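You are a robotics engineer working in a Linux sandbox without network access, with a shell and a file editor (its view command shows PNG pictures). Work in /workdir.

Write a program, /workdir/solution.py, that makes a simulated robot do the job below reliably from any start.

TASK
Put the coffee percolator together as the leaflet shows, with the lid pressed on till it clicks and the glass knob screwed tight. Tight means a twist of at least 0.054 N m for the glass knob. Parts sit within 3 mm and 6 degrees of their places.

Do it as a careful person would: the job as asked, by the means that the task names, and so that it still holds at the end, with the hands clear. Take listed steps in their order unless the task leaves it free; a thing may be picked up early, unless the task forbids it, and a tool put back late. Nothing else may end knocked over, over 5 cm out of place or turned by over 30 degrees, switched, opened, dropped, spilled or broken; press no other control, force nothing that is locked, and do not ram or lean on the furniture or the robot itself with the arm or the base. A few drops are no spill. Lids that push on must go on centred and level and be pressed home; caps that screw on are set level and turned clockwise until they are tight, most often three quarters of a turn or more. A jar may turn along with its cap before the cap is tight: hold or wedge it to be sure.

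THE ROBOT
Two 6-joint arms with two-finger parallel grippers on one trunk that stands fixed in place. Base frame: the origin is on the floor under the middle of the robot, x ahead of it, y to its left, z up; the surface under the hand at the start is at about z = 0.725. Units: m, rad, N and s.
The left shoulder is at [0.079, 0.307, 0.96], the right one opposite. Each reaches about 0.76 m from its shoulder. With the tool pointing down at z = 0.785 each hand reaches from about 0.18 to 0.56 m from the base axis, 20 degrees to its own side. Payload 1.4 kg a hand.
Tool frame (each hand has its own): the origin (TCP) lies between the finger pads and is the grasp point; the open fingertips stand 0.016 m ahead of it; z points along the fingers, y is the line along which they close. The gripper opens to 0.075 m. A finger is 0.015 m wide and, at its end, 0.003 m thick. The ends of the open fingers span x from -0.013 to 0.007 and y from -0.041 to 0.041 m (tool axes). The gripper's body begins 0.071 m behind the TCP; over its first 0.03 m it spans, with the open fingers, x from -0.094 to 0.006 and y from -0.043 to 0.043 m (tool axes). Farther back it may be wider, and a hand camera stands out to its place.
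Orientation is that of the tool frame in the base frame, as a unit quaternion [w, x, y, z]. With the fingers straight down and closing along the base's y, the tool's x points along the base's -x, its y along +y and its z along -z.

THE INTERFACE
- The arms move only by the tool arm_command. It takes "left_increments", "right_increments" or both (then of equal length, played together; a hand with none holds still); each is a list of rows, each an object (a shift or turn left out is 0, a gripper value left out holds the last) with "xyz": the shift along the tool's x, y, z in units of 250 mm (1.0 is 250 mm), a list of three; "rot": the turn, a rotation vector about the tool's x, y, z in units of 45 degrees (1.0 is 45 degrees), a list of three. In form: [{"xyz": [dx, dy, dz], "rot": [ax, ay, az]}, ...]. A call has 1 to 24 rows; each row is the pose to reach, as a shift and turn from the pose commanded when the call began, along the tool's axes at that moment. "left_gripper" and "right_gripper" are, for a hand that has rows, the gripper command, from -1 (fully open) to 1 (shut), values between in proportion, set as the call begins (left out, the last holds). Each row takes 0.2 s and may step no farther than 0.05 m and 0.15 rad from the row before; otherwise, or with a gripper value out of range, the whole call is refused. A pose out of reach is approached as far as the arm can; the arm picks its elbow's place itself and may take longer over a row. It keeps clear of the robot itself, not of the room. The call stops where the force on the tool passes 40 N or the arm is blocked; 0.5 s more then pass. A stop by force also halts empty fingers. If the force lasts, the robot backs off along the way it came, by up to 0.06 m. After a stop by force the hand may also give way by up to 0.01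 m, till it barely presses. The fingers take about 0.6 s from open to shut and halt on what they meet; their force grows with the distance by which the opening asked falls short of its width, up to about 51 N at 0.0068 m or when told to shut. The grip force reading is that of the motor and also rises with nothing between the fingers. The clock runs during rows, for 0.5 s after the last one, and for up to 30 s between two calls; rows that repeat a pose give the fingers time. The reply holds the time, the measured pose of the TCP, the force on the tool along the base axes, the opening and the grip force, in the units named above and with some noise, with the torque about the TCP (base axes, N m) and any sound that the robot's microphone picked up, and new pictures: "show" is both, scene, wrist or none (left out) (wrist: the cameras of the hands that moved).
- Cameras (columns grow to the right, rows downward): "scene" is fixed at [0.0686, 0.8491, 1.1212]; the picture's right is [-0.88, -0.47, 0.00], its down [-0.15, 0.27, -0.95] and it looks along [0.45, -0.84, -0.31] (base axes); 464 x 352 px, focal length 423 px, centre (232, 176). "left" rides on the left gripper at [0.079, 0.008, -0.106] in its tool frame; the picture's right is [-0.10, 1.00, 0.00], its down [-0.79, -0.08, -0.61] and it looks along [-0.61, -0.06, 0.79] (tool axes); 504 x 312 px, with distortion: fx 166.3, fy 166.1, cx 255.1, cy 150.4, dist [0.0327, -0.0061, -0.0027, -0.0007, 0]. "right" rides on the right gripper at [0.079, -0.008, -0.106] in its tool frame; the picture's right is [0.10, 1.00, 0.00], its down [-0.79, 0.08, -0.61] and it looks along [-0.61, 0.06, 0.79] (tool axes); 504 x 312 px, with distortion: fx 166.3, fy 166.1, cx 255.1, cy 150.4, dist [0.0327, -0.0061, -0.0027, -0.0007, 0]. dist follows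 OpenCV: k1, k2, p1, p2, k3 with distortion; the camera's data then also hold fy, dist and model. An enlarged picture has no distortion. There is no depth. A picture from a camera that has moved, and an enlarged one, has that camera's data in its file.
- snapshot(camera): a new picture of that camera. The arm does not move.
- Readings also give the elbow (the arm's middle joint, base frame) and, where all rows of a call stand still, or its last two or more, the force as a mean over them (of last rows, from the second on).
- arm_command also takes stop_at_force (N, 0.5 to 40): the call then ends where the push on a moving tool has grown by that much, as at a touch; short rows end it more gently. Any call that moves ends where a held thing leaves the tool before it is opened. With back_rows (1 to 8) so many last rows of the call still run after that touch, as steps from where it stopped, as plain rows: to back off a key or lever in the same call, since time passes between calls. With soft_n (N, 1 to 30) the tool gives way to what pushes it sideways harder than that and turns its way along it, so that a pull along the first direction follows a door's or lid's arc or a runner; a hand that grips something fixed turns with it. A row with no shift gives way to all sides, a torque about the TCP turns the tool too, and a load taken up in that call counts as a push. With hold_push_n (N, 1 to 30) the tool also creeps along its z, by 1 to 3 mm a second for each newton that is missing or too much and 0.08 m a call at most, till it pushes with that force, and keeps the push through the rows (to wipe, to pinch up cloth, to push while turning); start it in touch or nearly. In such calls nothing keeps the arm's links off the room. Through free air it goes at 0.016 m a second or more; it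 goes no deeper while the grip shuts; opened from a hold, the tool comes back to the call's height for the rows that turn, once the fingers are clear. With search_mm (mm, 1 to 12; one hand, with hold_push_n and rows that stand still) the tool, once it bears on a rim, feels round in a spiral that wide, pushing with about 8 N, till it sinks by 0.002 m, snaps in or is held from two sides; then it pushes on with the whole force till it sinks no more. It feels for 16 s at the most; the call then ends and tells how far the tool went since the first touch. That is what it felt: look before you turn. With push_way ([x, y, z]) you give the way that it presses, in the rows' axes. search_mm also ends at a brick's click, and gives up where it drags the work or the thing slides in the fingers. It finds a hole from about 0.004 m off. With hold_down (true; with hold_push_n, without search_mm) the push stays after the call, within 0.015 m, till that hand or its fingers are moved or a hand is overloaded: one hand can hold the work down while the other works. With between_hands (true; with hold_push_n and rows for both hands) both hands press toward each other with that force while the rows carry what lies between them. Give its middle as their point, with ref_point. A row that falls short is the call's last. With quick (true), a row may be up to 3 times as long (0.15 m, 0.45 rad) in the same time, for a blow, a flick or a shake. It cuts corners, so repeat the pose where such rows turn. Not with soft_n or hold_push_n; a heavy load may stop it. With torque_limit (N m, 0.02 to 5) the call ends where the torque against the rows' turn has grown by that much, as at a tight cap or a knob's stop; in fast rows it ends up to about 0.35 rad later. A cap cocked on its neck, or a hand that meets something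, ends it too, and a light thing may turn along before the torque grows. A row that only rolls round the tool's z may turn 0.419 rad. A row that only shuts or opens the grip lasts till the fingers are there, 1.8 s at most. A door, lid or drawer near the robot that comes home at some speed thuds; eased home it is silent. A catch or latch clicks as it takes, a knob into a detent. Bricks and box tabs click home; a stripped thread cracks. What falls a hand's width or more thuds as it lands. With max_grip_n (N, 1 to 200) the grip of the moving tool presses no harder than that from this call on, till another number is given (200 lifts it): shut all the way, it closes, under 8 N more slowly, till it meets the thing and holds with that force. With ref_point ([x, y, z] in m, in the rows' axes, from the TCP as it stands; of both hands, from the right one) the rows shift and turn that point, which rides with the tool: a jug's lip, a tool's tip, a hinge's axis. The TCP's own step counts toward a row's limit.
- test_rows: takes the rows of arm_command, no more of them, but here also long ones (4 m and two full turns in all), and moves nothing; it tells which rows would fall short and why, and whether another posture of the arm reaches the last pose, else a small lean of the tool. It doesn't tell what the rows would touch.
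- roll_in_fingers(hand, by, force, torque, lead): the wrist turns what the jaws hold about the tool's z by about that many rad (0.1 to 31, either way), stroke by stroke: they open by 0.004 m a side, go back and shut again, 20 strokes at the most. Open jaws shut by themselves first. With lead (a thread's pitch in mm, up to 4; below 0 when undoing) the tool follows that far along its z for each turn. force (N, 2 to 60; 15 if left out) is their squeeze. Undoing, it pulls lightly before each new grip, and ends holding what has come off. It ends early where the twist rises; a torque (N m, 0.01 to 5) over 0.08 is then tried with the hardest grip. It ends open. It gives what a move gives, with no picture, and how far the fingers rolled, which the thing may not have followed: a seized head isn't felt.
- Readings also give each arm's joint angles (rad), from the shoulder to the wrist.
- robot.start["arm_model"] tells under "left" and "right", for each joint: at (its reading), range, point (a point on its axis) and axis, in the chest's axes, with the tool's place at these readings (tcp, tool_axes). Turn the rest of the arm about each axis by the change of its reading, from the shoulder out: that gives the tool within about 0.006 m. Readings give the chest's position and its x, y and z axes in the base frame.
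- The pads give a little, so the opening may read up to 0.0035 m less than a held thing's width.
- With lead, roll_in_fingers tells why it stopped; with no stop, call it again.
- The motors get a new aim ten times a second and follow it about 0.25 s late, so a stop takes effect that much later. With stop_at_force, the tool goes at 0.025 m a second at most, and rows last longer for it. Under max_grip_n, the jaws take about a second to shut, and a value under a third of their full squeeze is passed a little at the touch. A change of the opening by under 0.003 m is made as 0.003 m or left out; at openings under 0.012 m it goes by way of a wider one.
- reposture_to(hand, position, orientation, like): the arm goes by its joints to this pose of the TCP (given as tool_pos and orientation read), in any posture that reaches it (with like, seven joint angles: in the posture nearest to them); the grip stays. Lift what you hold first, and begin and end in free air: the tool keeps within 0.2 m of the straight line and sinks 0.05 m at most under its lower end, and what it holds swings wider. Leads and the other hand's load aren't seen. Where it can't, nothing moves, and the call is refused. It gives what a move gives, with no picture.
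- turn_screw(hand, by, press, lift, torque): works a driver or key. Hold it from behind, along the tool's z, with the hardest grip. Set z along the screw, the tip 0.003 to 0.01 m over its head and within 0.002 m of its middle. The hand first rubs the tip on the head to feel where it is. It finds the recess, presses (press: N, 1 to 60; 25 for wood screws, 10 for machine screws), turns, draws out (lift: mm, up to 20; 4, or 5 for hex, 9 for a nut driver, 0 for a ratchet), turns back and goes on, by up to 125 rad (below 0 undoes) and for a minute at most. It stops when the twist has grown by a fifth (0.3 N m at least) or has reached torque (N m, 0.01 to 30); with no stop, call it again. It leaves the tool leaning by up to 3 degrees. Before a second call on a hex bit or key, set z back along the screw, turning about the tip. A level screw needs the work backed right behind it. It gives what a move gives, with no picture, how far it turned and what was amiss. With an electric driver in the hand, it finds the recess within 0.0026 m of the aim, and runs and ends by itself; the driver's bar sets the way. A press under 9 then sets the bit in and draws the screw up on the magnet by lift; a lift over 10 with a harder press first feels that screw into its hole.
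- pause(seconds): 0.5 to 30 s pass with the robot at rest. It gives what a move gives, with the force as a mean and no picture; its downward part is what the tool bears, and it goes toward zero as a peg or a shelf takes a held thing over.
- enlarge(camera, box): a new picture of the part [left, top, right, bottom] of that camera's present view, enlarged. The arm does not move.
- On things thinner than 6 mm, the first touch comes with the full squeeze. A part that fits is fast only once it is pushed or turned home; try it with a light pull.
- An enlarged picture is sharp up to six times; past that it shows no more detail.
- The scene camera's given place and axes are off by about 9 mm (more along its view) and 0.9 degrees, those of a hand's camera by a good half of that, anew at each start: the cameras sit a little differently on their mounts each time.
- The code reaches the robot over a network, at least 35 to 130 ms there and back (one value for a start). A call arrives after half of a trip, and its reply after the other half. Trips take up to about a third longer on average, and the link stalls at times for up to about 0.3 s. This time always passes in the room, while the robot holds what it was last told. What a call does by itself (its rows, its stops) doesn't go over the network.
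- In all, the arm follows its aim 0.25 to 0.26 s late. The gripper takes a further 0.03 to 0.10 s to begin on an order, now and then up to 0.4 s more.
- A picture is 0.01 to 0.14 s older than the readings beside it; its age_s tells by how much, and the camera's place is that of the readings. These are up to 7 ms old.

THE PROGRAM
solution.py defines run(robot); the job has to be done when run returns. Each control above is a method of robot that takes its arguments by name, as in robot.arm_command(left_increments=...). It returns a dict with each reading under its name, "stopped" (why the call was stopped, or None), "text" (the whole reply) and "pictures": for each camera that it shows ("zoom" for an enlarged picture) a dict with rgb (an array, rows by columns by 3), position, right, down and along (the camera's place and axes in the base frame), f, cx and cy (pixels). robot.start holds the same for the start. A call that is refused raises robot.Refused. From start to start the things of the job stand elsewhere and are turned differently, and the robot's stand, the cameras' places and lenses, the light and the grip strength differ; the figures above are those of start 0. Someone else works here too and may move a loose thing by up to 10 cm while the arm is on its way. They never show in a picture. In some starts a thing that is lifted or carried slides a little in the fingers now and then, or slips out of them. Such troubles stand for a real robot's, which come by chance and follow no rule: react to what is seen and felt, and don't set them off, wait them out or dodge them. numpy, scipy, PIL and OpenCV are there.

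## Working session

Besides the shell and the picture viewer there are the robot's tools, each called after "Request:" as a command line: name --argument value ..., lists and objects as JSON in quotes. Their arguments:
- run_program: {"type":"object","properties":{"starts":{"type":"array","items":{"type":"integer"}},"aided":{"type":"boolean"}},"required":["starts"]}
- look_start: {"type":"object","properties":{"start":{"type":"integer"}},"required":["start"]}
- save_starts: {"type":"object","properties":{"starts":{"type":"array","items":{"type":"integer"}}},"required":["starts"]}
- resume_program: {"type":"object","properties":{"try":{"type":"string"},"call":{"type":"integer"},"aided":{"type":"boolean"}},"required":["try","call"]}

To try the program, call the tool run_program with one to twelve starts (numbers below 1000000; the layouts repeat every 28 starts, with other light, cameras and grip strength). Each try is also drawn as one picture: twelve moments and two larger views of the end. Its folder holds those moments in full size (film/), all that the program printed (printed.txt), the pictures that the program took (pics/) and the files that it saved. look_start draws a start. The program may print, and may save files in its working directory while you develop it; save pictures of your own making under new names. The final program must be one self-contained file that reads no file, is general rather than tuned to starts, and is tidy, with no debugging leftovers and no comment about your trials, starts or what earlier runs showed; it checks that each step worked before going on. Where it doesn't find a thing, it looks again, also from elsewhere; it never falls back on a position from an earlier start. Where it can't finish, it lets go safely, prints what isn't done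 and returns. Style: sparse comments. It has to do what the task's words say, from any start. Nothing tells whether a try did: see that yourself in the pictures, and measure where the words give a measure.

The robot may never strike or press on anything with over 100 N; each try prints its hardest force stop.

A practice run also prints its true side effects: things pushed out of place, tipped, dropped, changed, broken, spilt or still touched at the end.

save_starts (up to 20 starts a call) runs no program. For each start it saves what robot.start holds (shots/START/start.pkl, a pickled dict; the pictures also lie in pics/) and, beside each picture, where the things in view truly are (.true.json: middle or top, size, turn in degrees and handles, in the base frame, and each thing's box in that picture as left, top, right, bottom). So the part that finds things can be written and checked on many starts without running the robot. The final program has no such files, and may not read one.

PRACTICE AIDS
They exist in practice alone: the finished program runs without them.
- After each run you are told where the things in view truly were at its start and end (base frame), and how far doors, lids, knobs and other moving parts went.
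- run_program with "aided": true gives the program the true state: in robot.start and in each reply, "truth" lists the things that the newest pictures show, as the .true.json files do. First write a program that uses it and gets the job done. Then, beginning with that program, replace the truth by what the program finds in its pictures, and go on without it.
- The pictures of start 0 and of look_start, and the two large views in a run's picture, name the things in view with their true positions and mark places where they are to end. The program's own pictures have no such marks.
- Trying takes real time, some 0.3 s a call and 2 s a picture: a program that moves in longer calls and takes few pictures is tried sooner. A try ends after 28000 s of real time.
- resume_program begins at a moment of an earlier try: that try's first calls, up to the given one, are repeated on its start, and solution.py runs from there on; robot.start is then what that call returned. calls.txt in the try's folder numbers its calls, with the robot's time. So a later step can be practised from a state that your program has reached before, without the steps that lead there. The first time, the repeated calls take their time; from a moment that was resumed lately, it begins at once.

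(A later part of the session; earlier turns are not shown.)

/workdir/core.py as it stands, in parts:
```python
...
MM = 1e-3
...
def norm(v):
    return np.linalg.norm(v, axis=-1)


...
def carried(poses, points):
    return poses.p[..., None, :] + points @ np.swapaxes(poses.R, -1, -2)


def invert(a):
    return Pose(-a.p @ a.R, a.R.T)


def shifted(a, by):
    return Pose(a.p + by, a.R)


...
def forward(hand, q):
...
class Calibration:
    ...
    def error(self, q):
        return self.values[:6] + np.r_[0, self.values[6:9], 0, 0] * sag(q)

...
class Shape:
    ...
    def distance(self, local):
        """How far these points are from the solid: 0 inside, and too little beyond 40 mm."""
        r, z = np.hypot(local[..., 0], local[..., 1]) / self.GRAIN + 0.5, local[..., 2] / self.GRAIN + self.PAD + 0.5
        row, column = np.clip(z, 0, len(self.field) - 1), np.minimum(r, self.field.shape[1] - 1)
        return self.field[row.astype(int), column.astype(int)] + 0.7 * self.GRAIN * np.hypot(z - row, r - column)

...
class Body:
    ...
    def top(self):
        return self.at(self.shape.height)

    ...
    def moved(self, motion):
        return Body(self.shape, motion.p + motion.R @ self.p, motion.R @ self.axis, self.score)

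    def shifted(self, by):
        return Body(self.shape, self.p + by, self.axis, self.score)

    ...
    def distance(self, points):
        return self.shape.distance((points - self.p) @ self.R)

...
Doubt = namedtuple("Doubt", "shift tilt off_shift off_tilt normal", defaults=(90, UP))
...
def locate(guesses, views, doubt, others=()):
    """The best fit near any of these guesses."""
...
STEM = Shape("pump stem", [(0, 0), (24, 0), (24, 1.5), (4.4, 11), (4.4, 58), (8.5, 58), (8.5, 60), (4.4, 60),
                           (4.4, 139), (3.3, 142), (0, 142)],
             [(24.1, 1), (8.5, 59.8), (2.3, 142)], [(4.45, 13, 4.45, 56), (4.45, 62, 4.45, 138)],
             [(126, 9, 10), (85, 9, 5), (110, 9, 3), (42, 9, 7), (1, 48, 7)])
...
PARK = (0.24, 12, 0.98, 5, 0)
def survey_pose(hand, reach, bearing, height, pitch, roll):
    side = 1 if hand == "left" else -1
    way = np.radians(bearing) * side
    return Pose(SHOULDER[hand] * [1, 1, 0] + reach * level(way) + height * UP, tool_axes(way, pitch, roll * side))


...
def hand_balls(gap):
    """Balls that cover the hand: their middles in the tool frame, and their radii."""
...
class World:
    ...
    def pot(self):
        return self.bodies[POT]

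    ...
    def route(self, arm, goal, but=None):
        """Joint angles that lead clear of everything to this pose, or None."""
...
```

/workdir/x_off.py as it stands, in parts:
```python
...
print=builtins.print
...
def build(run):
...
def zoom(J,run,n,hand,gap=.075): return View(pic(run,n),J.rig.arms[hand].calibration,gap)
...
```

View /tmp/a.png

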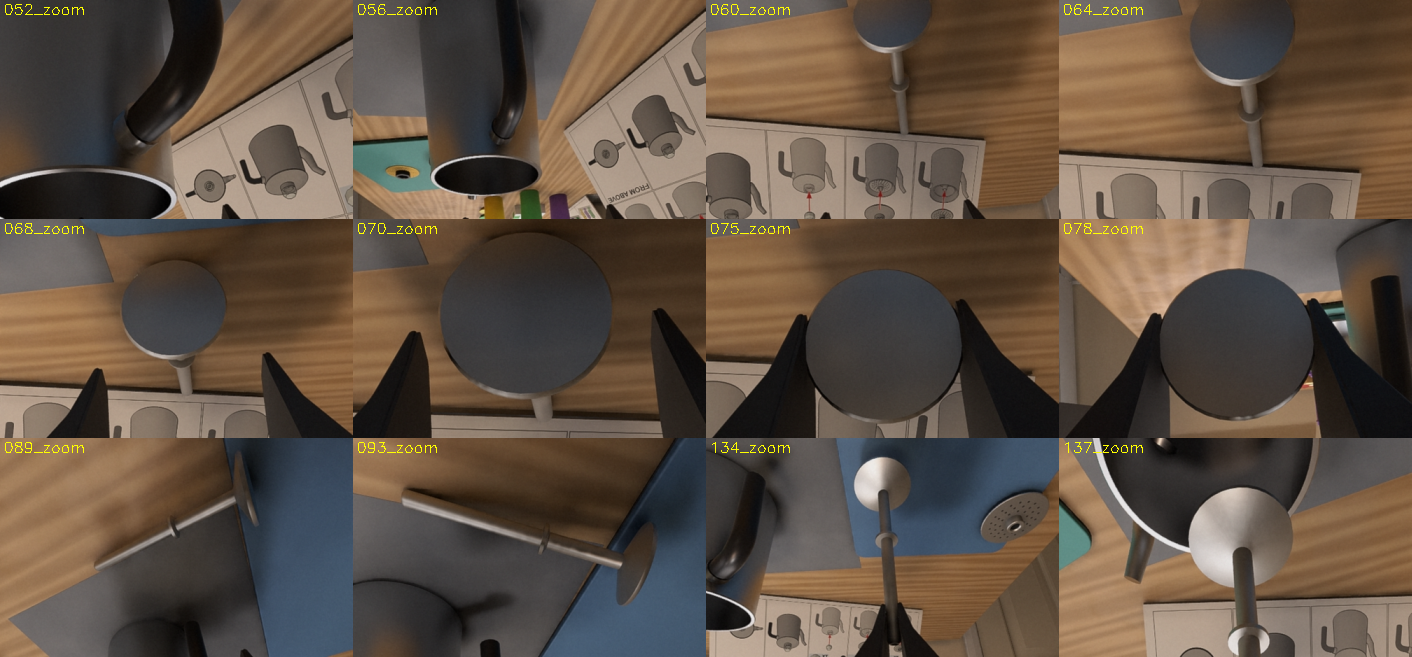

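```bash
cd /workdir; export OMP_NUM_THREADS=1; cat > x_o9.py <<'E'
from x_off import *
run='041_start26'; J=build(run); W=J.world; a=J.left
v0,v1=zoom(J,run,75,'left'),zoom(J,run,78,'left')
b=J.leads[STEM][1]; b=b.shifted(v0.tool.p+v0.tool.R@[0,0,.009]-b.p)
b=locate([b],[v0],Doubt(4*MM,6,4*MM)); print(b.p,b.axis,b.score)
a.held=b.moved(invert(v0.tool)); a.pose=lambda:v0.tool; a.gap=lambda:.047; W.bodies.pop(STEM)
J.right.pose=lambda:survey_pose('right',*PARK)
path=W.route(a,v1.tool); print(len(path))
for q in path:
    P=forward('left',q+a.calibration.error(q)); s=a.held.moved(P); line=np.linspace(s.p,s.top,30); m,r=hand_balls(.047); pts=carried(P,m)
    f=W.fittings+np.r_[W.pot.p,0]
    print(P.p.round(3),s.top.round(3),'stem-pot %.0f'%(1000*W.pot.distance(line).min()),'stem-handle %.0f'%(1000*(norm(line[:,None]-f[:,:3])-.013).min()),'hand-handle %.0f'%(1000*(norm(pts[:,None]-f[:,:3])-.013-r[:,None]).min()))
for n in (52,56,60,64,68,78,89,93,134):
    v=zoom(J,run,n,'left')
    f=locate([W.pot],[v],Doubt(.03,2,5*MM)); print(n,f.p.round(3),round(f.score,2))
E
timeout 100 python3 x_o9.py
```

```text
[0.6343 0.2513 0.7688] [ 0.987  -0.0463 -0.154 ] 0.6362873627414198
28
[0.63  0.252 0.791] [0.775 0.245 0.762] stem-pot 103 stem-handle 91 hand-handle 40
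[0.63  0.252 0.806] [0.774 0.245 0.777] stem-pot 104 stem-handle 91 hand-handle 44
[0.63  0.251 0.826] [0.775 0.245 0.797] stem-pot 105 stem-handle 91 hand-handle 53
[0.63  0.252 0.846] [0.774 0.245 0.817] stem-pot 105 stem-handle 90 hand-handle 62
[0.615 0.258 0.856] [0.757 0.236 0.821] stem-pot 104 stem-handle 85 hand-handle 59
[0.6   0.263 0.865] [0.738 0.227 0.826] stem-pot 103 stem-handle 82 hand-handle 55
[0.585 0.269 0.874] [0.717 0.217 0.832] stem-pot 102 stem-handle 82 hand-handle 56
[0.569 0.273 0.883] [0.694 0.208 0.84 ] stem-pot 98 stem-handle 80 hand-handle 61
[0.554 0.277 0.892] [0.671 0.198 0.848] stem-pot 89 stem-handle 72 hand-handle 69
[0.538 0.28  0.901] [0.646 0.189 0.858] stem-pot 76 stem-handle 62 hand-handle 79
[0.522 0.282 0.91 ] [0.621 0.18  0.868] stem-pot 62 stem-handle 48 hand-handle 92
[0.507 0.283 0.918] [0.595 0.171 0.88 ] stem-pot 47 stem-handle 38 hand-handle 107
[0.491 0.284 0.927] [0.568 0.163 0.893] stem-pot 40 stem-handle 37 hand-handle 122
[0.475 0.283 0.935] [0.542 0.154 0.907] stem-pot 46 stem-handle 49 hand-handle 129
[0.459 0.282 0.943] [0.515 0.147 0.921] stem-pot 56 stem-handle 72 hand-handle 137
[0.444 0.28  0.95 ] [0.489 0.14  0.936] stem-pot 69 stem-handle 99 hand-handle 146
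[0.429 0.276 0.958] [0.463 0.133 0.951] stem-pot 90 stem-handle 128 hand-handle 157
[0.413 0.273 0.966] [0.437 0.127 0.966] stem-pot 107 stem-handle 156 hand-handle 168
[0.399 0.268 0.973] [0.412 0.121 0.982] stem-pot 123 stem-handle 182 hand-handle 181
[0.384 0.263 0.98 ] [0.388 0.116 0.997] stem-pot 139 stem-handle 205 hand-handle 193
[0.385 0.263 0.955] [0.389 0.116 0.972] stem-pot 125 stem-handle 189 hand-handle 178
[0.384 0.263 0.93 ] [0.388 0.116 0.947] stem-pot 113 stem-handle 176 hand-handle 167
[0.385 0.263 0.905] [0.389 0.116 0.922] stem-pot 104 stem-handle 165 hand-handle 156
[0.384 0.263 0.88 ] [0.388 0.116 0.897] stem-pot 100 stem-handle 158 hand-handle 150
[0.385 0.263 0.86 ] [0.389 0.116 0.877] stem-pot 90 stem-handle 153 hand-handle 146
[0.384 0.263 0.84 ] [0.388 0.116 0.857] stem-pot 87 stem-handle 152 hand-handle 144
[0.384 0.263 0.825] [0.389 0.116 0.842] stem-pot 87 stem-handle 152 hand-handle 143
[0.384 0.263 0.81 ] [0.388 0.116 0.827] stem-pot 86 stem-handle 153 hand-handle 141
52 [0.543 0.101 0.715] 0.47
56 [0.547 0.093 0.714] 0.8
60 [0.589 0.133 0.726] 0.03
64 [0.54  0.098 0.725] 0.0
68 [0.54  0.098 0.725] 0.0
78 [0.512 0.096 0.725] 0.34
89 [0.505 0.094 0.725] 0.15
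93 [0.506 0.089 0.722] 0.22
134 [0.512 0.089 0.714] 0.64
```

Request:
run_program --starts '[157,158,159,160,161,162]'

```text
start 157: the program ran to its end; ended at 1338 s after 880 calls; force stops 0; side effects: none; picture: runs/043_start157/film.png
truly, at the start (base frame, m): percolator pot middle [0.477, 0.122, 0.792], turned -36.0 degrees; pump stem middle [0.56, 0.376, 0.804], turned 149.0 degrees; basket spring middle [0.438, -0.278, 0.732], turned -180.0 degrees; grounds basket middle [0.321, 0.356, 0.753], turned -9.0 degrees; filter disc middle [0.275, -0.109, 0.738], turned -104.0 degrees; spreader plate middle [0.435, 0.462, 0.742], turned 79.0 degrees; percolator lid middle [0.451, -0.097, 0.749], turned -167.0 degrees; glass knob middle [0.544, -0.155, 0.748], turned 81.0 degrees; teal prep board middle [0.402, -0.153, 0.729], turned -91.0 degrees; yellow beaker middle [0.535, -0.4, 0.769], turned -90.0 degrees; green beaker middle [0.63, -0.355, 0.769], turned -90.0 degrees; yellow beaker lid middle [0.525, -0.505, 0.735], turned -90.0 degrees; blue prep board middle [0.415, 0.375, 0.729], turned -84.0 degrees
truly, at the end (base frame, m): percolator pot middle [0.477, 0.12, 0.792], turned -43.0 degrees; spreader plate middle [0.474, 0.122, 0.849], turned 16.0 degrees; percolator lid middle [0.475, 0.122, 0.87], turned -155.0 degrees; glass knob middle [0.475, 0.122, 0.895], turned 133.0 degrees; blue prep board middle [0.415, 0.375, 0.729], turned -84.0 degrees; yellow beaker middle [0.535, -0.4, 0.769], turned -90.0 degrees; teal prep board middle [0.402, -0.153, 0.729], turned -91.0 degrees; yellow beaker lid middle [0.525, -0.505, 0.735], turned -90.0 degrees; green beaker middle [0.63, -0.355, 0.769], turned -90.0 degrees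; green beaker lid middle [0.525, -0.6, 0.735], turned -90.0 degrees
The pump stem is in its place.
A step did not work: the spring is not where it was seen.
A step did not work: the spring is not where it was seen.
The spring is in its place.
The basket is in its place.
The filter disc is in its place.
A step did not work: stopped in row 1 (left hand): the held thing left the tool; the commanded pose is now the measured one.
The spreader plate is in its place.
The lid is in its place.
The percolator is put together: the lid is pressed home and the knob is tight.

start 158: the program ran to its end; ended at 1178 s after 742 calls; force stops 0; side effects: none; picture: runs/043_start158/film.png
truly, at the start (base frame, m): percolator pot middle [0.496, 0.052, 0.792], turned -161.0 degrees; pump stem middle [0.507, 0.25, 0.804], turned 108.0 degrees; basket spring middle [0.571, -0.182, 0.741], turned 2.0 degrees; grounds basket middle [0.639, 0.218, 0.749], turned -44.0 degrees; filter disc middle [0.547, -0.307, 0.738], turned 23.0 degrees; spreader plate middle [0.593, 0.366, 0.742], turned -99.0 degrees; percolator lid middle [0.49, -0.133, 0.749], turned -169.0 degrees; glass knob middle [0.631, -0.224, 0.748], turned 161.0 degrees; teal prep board middle [0.486, -0.227, 0.729], turned -90.0 degrees; blue prep board middle [0.48, 0.312, 0.729], turned -104.0 degrees; yellow beaker middle [0.585, -0.45, 0.769], turned -90.0 degrees
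truly, at the end (base frame, m): percolator pot middle [0.493, 0.051, 0.792], turned -170.0 degrees; spreader plate middle [0.496, 0.05, 0.849], turned -143.0 degrees; percolator lid middle [0.496, 0.052, 0.87], turned -143.0 degrees; glass knob middle [0.496, 0.052, 0.895], turned -160.0 degrees; blue prep board middle [0.48, 0.312, 0.729], turned -104.0 degrees; teal prep board middle [0.486, -0.227, 0.729], turned -90.0 degrees; yellow beaker middle [0.585, -0.45, 0.769], turned -90.0 degrees; yellow beaker lid middle [0.575, -0.555, 0.735], turned -90.0 degrees
The pump stem is in its place.
The spring is in its place.
The basket is in its place.
The filter disc is in its place.
The spreader plate is in its place.
The lid is in its place.
A step did not work: the glass knob is not where it was seen.
The percolator is put together: the lid is pressed home and the knob is tight.

start 159: the program ran to its end; ended at 805 s after 514 calls; force stops 0; side effects: none; picture: runs/043_start159/film.png
truly, at the start (base frame, m): percolator pot middle [0.442, 0.245, 0.792], turned -90.0 degrees; pump stem middle [0.488, 0.519, 0.804], turned 136.0 degrees; basket spring middle [0.328, 0.004, 0.741], turned -168.0 degrees; grounds basket middle [0.278, 0.501, 0.753], turned -143.0 degrees; filter disc middle [0.394, -0.176, 0.738], turned -21.0 degrees; spreader plate middle [0.388, 0.518, 0.742], turned 84.0 degrees; percolator lid middle [0.534, 0.038, 0.748], turned -19.0 degrees; glass knob middle [0.517, -0.177, 0.748], turned 1.0 degrees; blue prep board middle [0.419, 0.476, 0.729], turned -95.0 degrees; teal prep board middle [0.476, -0.089, 0.729], turned -86.0 degrees; yellow beaker middle [0.535, -0.3, 0.769], turned -90.0 degrees
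truly, at the end (base frame, m): percolator pot middle [0.444, 0.244, 0.792], turned -99.0 degrees; pump stem middle [0.445, 0.247, 0.8], turned 94.0 degrees; grounds basket middle [0.444, 0.247, 0.826], turned 147.0 degrees; spreader plate middle [0.445, 0.246, 0.849], turned 48.0 degrees; percolator lid middle [0.445, 0.246, 0.87], turned -26.0 degrees; glass knob middle [0.445, 0.246, 0.895], turned 67.0 degrees; blue prep board middle [0.419, 0.476, 0.729], turned -95.0 degrees; yellow beaker middle [0.535, -0.3, 0.769], turned -90.0 degrees; yellow beaker lid middle [0.525, -0.405, 0.735], turned -90.0 degrees; green beaker lid middle [0.525, -0.5, 0.735], turned -90.0 degrees; teal prep board middle [0.476, -0.089, 0.729], turned -86.0 degrees; green beaker middle [0.63, -0.255, 0.769], turned -90.0 degrees
The pump stem is in its place.
The spring is in its place.
The basket is in its place.
The filter disc is in its place.
The spreader plate is in its place.
The lid is in its place.
The percolator is put together: the lid is pressed home and the knob is tight.

start 160: the program ran to its end; ended at 888 s after 564 calls; force stops 0; side effects: none; picture: runs/043_start160/film.png
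truly, at the start (base frame, m): percolator pot middle [0.455, 0.105, 0.792], turned 174.0 degrees; pump stem middle [0.434, 0.363, 0.804], turned -90.0 degrees; basket spring middle [0.345, -0.045, 0.741], turned 171.0 degrees; grounds basket middle [0.28, 0.315, 0.753], turned -87.0 degrees; filter disc middle [0.22, -0.035, 0.735], turned -79.0 degrees; spreader plate middle [0.496, 0.466, 0.742], turned -46.0 degrees; percolator lid middle [0.516, -0.237, 0.748], turned 168.0 degrees; glass knob middle [0.273, -0.205, 0.748], turned -98.0 degrees; teal prep board middle [0.399, -0.13, 0.729], turned -81.0 degrees; blue prep board middle [0.394, 0.38, 0.729], turned -96.0 degrees; yellow beaker middle [0.485, -0.4, 0.769], turned -90.0 degrees; green beaker middle [0.58, -0.355, 0.769], turned -90.0 degrees
truly, at the end (base frame, m): percolator pot middle [0.453, 0.102, 0.792], turned 164.0 degrees; pump stem middle [0.455, 0.102, 0.8], turned -141.0 degrees; grounds basket middle [0.454, 0.102, 0.826], turned 166.0 degrees; spreader plate middle [0.455, 0.102, 0.849], turned -104.0 degrees; percolator lid middle [0.456, 0.102, 0.87], turned -144.0 degrees; glass knob middle [0.456, 0.102, 0.895], turned -62.0 degrees; blue prep board middle [0.394, 0.38, 0.729], turned -96.0 degrees; yellow beaker middle [0.485, -0.4, 0.769], turned -90.0 degrees; teal prep board middle [0.399, -0.13, 0.729], turned -81.0 degrees; yellow beaker lid middle [0.475, -0.505, 0.735], turned -90.0 degrees; green beaker middle [0.58, -0.355, 0.769], turned -90.0 degrees; green beaker lid middle [0.475, -0.6, 0.735], turned -90.0 degrees; purple beaker middle [0.675, -0.4, 0.769], turned -90.0 degrees
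The pump stem is in its place.
The spring is in its place.
The basket is in its place.
The filter disc is in its place.
The spreader plate is in its place.
The lid is in its place.
The percolator is put together: the lid is pressed home and the knob is tight.

start 161: the program ran to its end; ended at 830 s after 513 calls; force stops 0; side effects: none; picture: runs/043_start161/film.png
truly, at the start (base frame, m): percolator pot middle [0.357, 0.101, 0.792], turned 109.0 degrees; pump stem middle [0.533, 0.409, 0.804], turned 151.0 degrees; basket spring middle [0.308, -0.063, 0.741], turned 71.0 degrees; grounds basket middle [0.432, 0.284, 0.753], turned -171.0 degrees; filter disc middle [0.297, -0.273, 0.736], turned 79.0 degrees; spreader plate middle [0.409, 0.403, 0.742], turned 163.0 degrees; percolator lid middle [0.496, -0.109, 0.749], turned -152.0 degrees; glass knob middle [0.39, -0.349, 0.741], turned -4.0 degrees; teal prep board middle [0.444, -0.163, 0.729], turned -94.0 degrees; blue prep board middle [0.478, 0.337, 0.729], turned -88.0 degrees; yellow beaker middle [0.535, -0.4, 0.769], turned -90.0 degrees
truly, at the end (base frame, m): percolator pot middle [0.357, 0.101, 0.792], turned 101.0 degrees; pump stem middle [0.358, 0.097, 0.8], turned 100.0 degrees; grounds basket middle [0.357, 0.097, 0.826], turned 146.0 degrees; spreader plate middle [0.357, 0.097, 0.849], turned 107.0 degrees; percolator lid middle [0.357, 0.098, 0.87], turned -175.0 degrees; glass knob middle [0.357, 0.098, 0.895], turned -58.0 degrees; blue prep board middle [0.478, 0.337, 0.729], turned -88.0 degrees; yellow beaker middle [0.535, -0.4, 0.769], turned -90.0 degrees; teal prep board middle [0.444, -0.163, 0.729], turned -94.0 degrees; yellow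 beaker lid middle [0.525, -0.505, 0.735], turned -90.0 degrees; green beaker middle [0.63, -0.355, 0.769], turned -90.0 degrees; green beaker lid middle [0.525, -0.6, 0.735], turned -90.0 degrees
The pump stem is in its place.
The spring is in its place.
The basket is in its place.
The filter disc is in its place.
The spreader plate is in its place.
The lid is in its place.
The percolator is put together: the lid is pressed home and the knob is tight.

start 162: the program ran to its end; ended at 868 s after 553 calls; force stops 0; side effects: none; picture: runs/043_start162/film.png
truly, at the start (base frame, m): percolator pot middle [0.403, 0.078, 0.792], turned -147.0 degrees; pump stem middle [0.568, 0.276, 0.804], turned -49.0 degrees; basket spring middle [0.264, -0.178, 0.733], turned -148.0 degrees; grounds basket middle [0.424, 0.288, 0.753], turned -115.0 degrees; filter disc middle [0.547, -0.258, 0.738], turned -146.0 degrees; spreader plate middle [0.553, 0.386, 0.742], turned 122.0 degrees; percolator lid middle [0.528, -0.135, 0.749], turned -25.0 degrees; glass knob middle [0.419, -0.206, 0.748], turned 32.0 degrees; teal prep board middle [0.441, -0.182, 0.729], turned -84.0 degrees; blue prep board middle [0.438, 0.344, 0.729], turned -90.0 degrees; yellow beaker middle [0.535, -0.4, 0.769], turned -90.0 degrees
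truly, at the end (base frame, m): percolator pot middle [0.402, 0.076, 0.792], turned -156.0 degrees; pump stem middle [0.405, 0.078, 0.8], turned -81.0 degrees; grounds basket middle [0.405, 0.078, 0.826], turned -149.0 degrees; spreader plate middle [0.406, 0.078, 0.849], turned 74.0 degrees; percolator lid middle [0.405, 0.077, 0.87], turned -33.0 degrees; glass knob middle [0.405, 0.077, 0.895], turned 52.0 degrees; blue prep board middle [0.438, 0.344, 0.729], turned -90.0 degrees; yellow beaker middle [0.535, -0.4, 0.769], turned -90.0 degrees; teal prep board middle [0.441, -0.182, 0.729], turned -84.0 degrees; yellow beaker lid middle [0.525, -0.505, 0.735], turned -90.0 degrees; green beaker middle [0.63, -0.355, 0.769], turned -90.0 degrees
The pump stem is in its place.
The spring is in its place.
The basket is in its place.
The filter disc is in its place.
The spreader plate is in its place.
The lid is in its place.
The percolator is put together: the lid is pressed home and the knob is tight.
```

```bash
cd /workdir && cmp solution.py v/solution_041.py && echo same && wc -l solution.py && ls runs | tail -15 && ls runs/043_start157 runs/043_start158 2>/dev/null
```

```text
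same
2132 solution.py
038_start23
040_start17
040_start20
040_start22
040_start23
041_start24
041_start25
041_start26
041_start27
043_start157
043_start158
043_start159
043_start160
043_start161
043_start162
runs/043_start157:
calls.txt
film
film.png
pics
printed.txt
solution.py

runs/043_start158:
calls.txt
film
film.png
pics
printed.txt
solution.py
```

View /workdir/runs/043_start157/film.png

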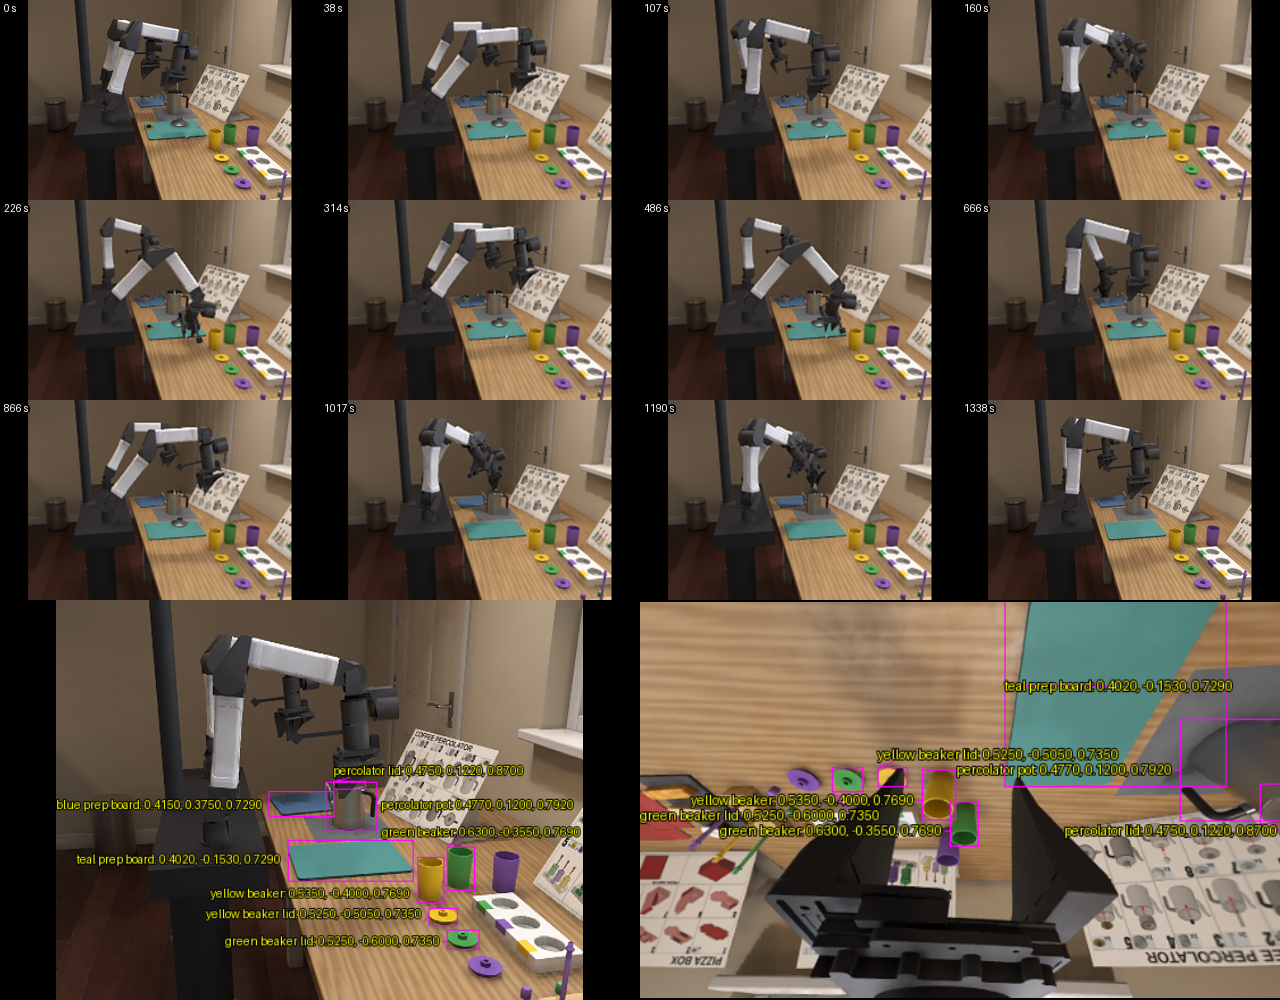

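View /workdir/runs/043_start158/film.png

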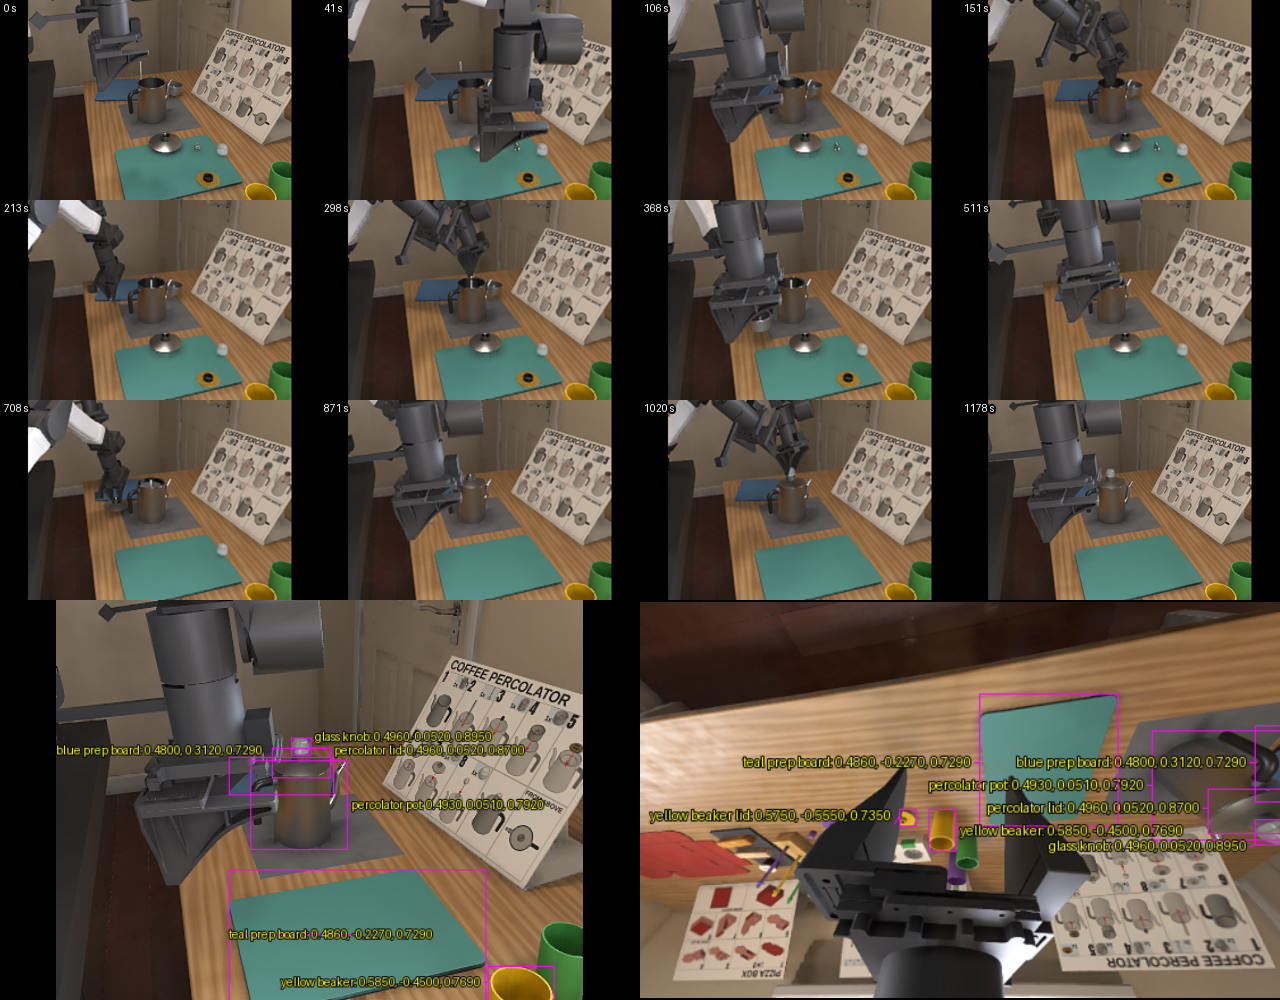

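```bash
cd /workdir && for d in runs/041_start2* runs/043_start1*; do echo "== $d"; cmp $d/solution.py solution.py && echo "same program"; tail -25 $d/printed.txt; done
```

```text
== runs/041_start24
same program
The pump stem is in its place.
The spring is in its place.
The basket is in its place.
The filter disc is in its place.
The spreader plate is in its place.
The lid is in its place.
The percolator is put together: the lid is pressed home and the knob is tight.
== runs/041_start25
same program
The pump stem is in its place.
The spring is in its place.
The basket is in its place.
The filter disc is in its place.
The spreader plate is in its place.
The lid is in its place.
The percolator is put together: the lid is pressed home and the knob is tight.
== runs/041_start26
same program
The pump stem is in its place.
The spring is in its place.
The basket is in its place.
The filter disc is in its place.
The spreader plate is in its place.
The lid is in its place.
The percolator is put together: the lid is pressed home and the knob is tight.
== runs/041_start27
same program
The pump stem is in its place.
The spring is in its place.
The basket is in its place.
The filter disc is in its place.
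The spreader plate is in its place.
The lid is in its place.
The percolator is put together: the lid is pressed home and the knob is tight.
== runs/043_start157
same program
The pump stem is in its place.
A step did not work: the spring is not where it was seen.
A step did not work: the spring is not where it was seen.
The spring is in its place.
The basket is in its place.
The filter disc is in its place.
A step did not work: stopped in row 1 (left hand): the held thing left the tool; the commanded pose is now the measured one.
The spreader plate is in its place.
The lid is in its place.
The percolator is put together: the lid is pressed home and the knob is tight.
== runs/043_start158
same program
The pump stem is in its place.
The spring is in its place.
The basket is in its place.
The filter disc is in its place.
The spreader plate is in its place.
The lid is in its place.
A step did not work: the glass knob is not where it was seen.
The percolator is put together: the lid is pressed home and the knob is tight.
== runs/043_start159
same program
The pump stem is in its place.
The spring is in its place.
The basket is in its place.
The filter disc is in its place.
The spreader plate is in its place.
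The lid is in its place.
The percolator is put together: the lid is pressed home and the knob is tight.
== runs/043_start160
same program
The pump stem is in its place.
The spring is in its place.
The basket is in its place.
The filter disc is in its place.
The spreader plate is in its place.
The lid is in its place.
The percolator is put together: the lid is pressed home and the knob is tight.
== runs/043_start161
same program
The pump stem is in its place.
The spring is in its place.
The basket is in its place.
The filter disc is in its place.
The spreader plate is in its place.
The lid is in its place.
The percolator is put together: the lid is pressed home and the knob is tight.
== runs/043_start162
same program
The pump stem is in its place.
The spring is in its place.
The basket is in its place.
The filter disc is in its place.
The spreader plate is in its place.
The lid is in its place.
The percolator is put together: the lid is pressed home and the knob is tight.
```

```bash
cd /workdir && ls runs/043_start157/film && ls runs/043_start157/pics | grep png | tail -6 && tail -12 runs/043_start157/calls.txt | cut -c1-260 && timeout 60 python3 - <<'E'
import glob, cv2, numpy as np
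fs = sorted(glob.glob('runs/043_start157/pics/*.png'))
import re
fs.sort(key=lambda f:int(re.match(r'\d+', f.split('/')[-1]).group()))
ims=[cv2.resize(cv2.imread(f),(504,312)) for f in fs[-6:]]
cv2.imwrite('/tmp/end157.png', np.vstack([np.hstack(ims[:3]), np.hstack(ims[3:])]))
print(fs[-6:])
E
```

```text
00_0s.png
01_38s.png
02_107s.png
03_160s.png
04_226s.png
05_314s.png
06_486s.png
07_666s.png
08_866s.png
09_1017s.png
10_1190s.png
11_1338s.png
880_zoom.png
887_zoom.png
898_zoom.png
908_zoom.png
916_zoom.png
923_zoom.png
869 1313.5 s arm_command
870 1314.4 s arm_command
871 1317.6 s arm_command
872 1319.5 s arm_command
873 1321.6 s pause
874 1323.7 s arm_command
875 1325.1 s arm_command
876 1327.0 s arm_command
877 1330.3 s arm_command
878 1332.3 s arm_command
879 1336.5 s arm_command
880 1338.3 s arm_command
['runs/043_start157/pics/880_zoom.png', 'runs/043_start157/pics/887_zoom.png', 'runs/043_start157/pics/898_zoom.png', 'runs/043_start157/pics/908_zoom.png', 'runs/043_start157/pics/916_zoom.png', 'runs/043_start157/pics/923_zoom.png']
```

View /tmp/end157.png

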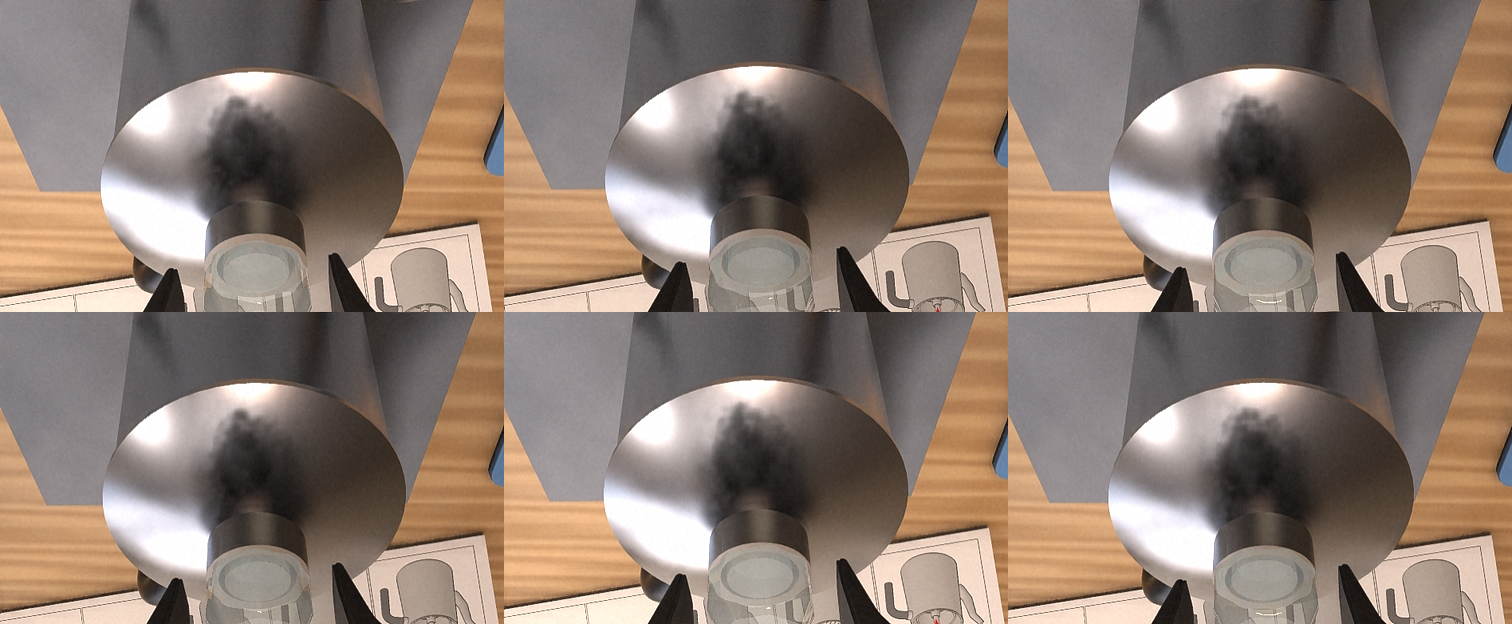

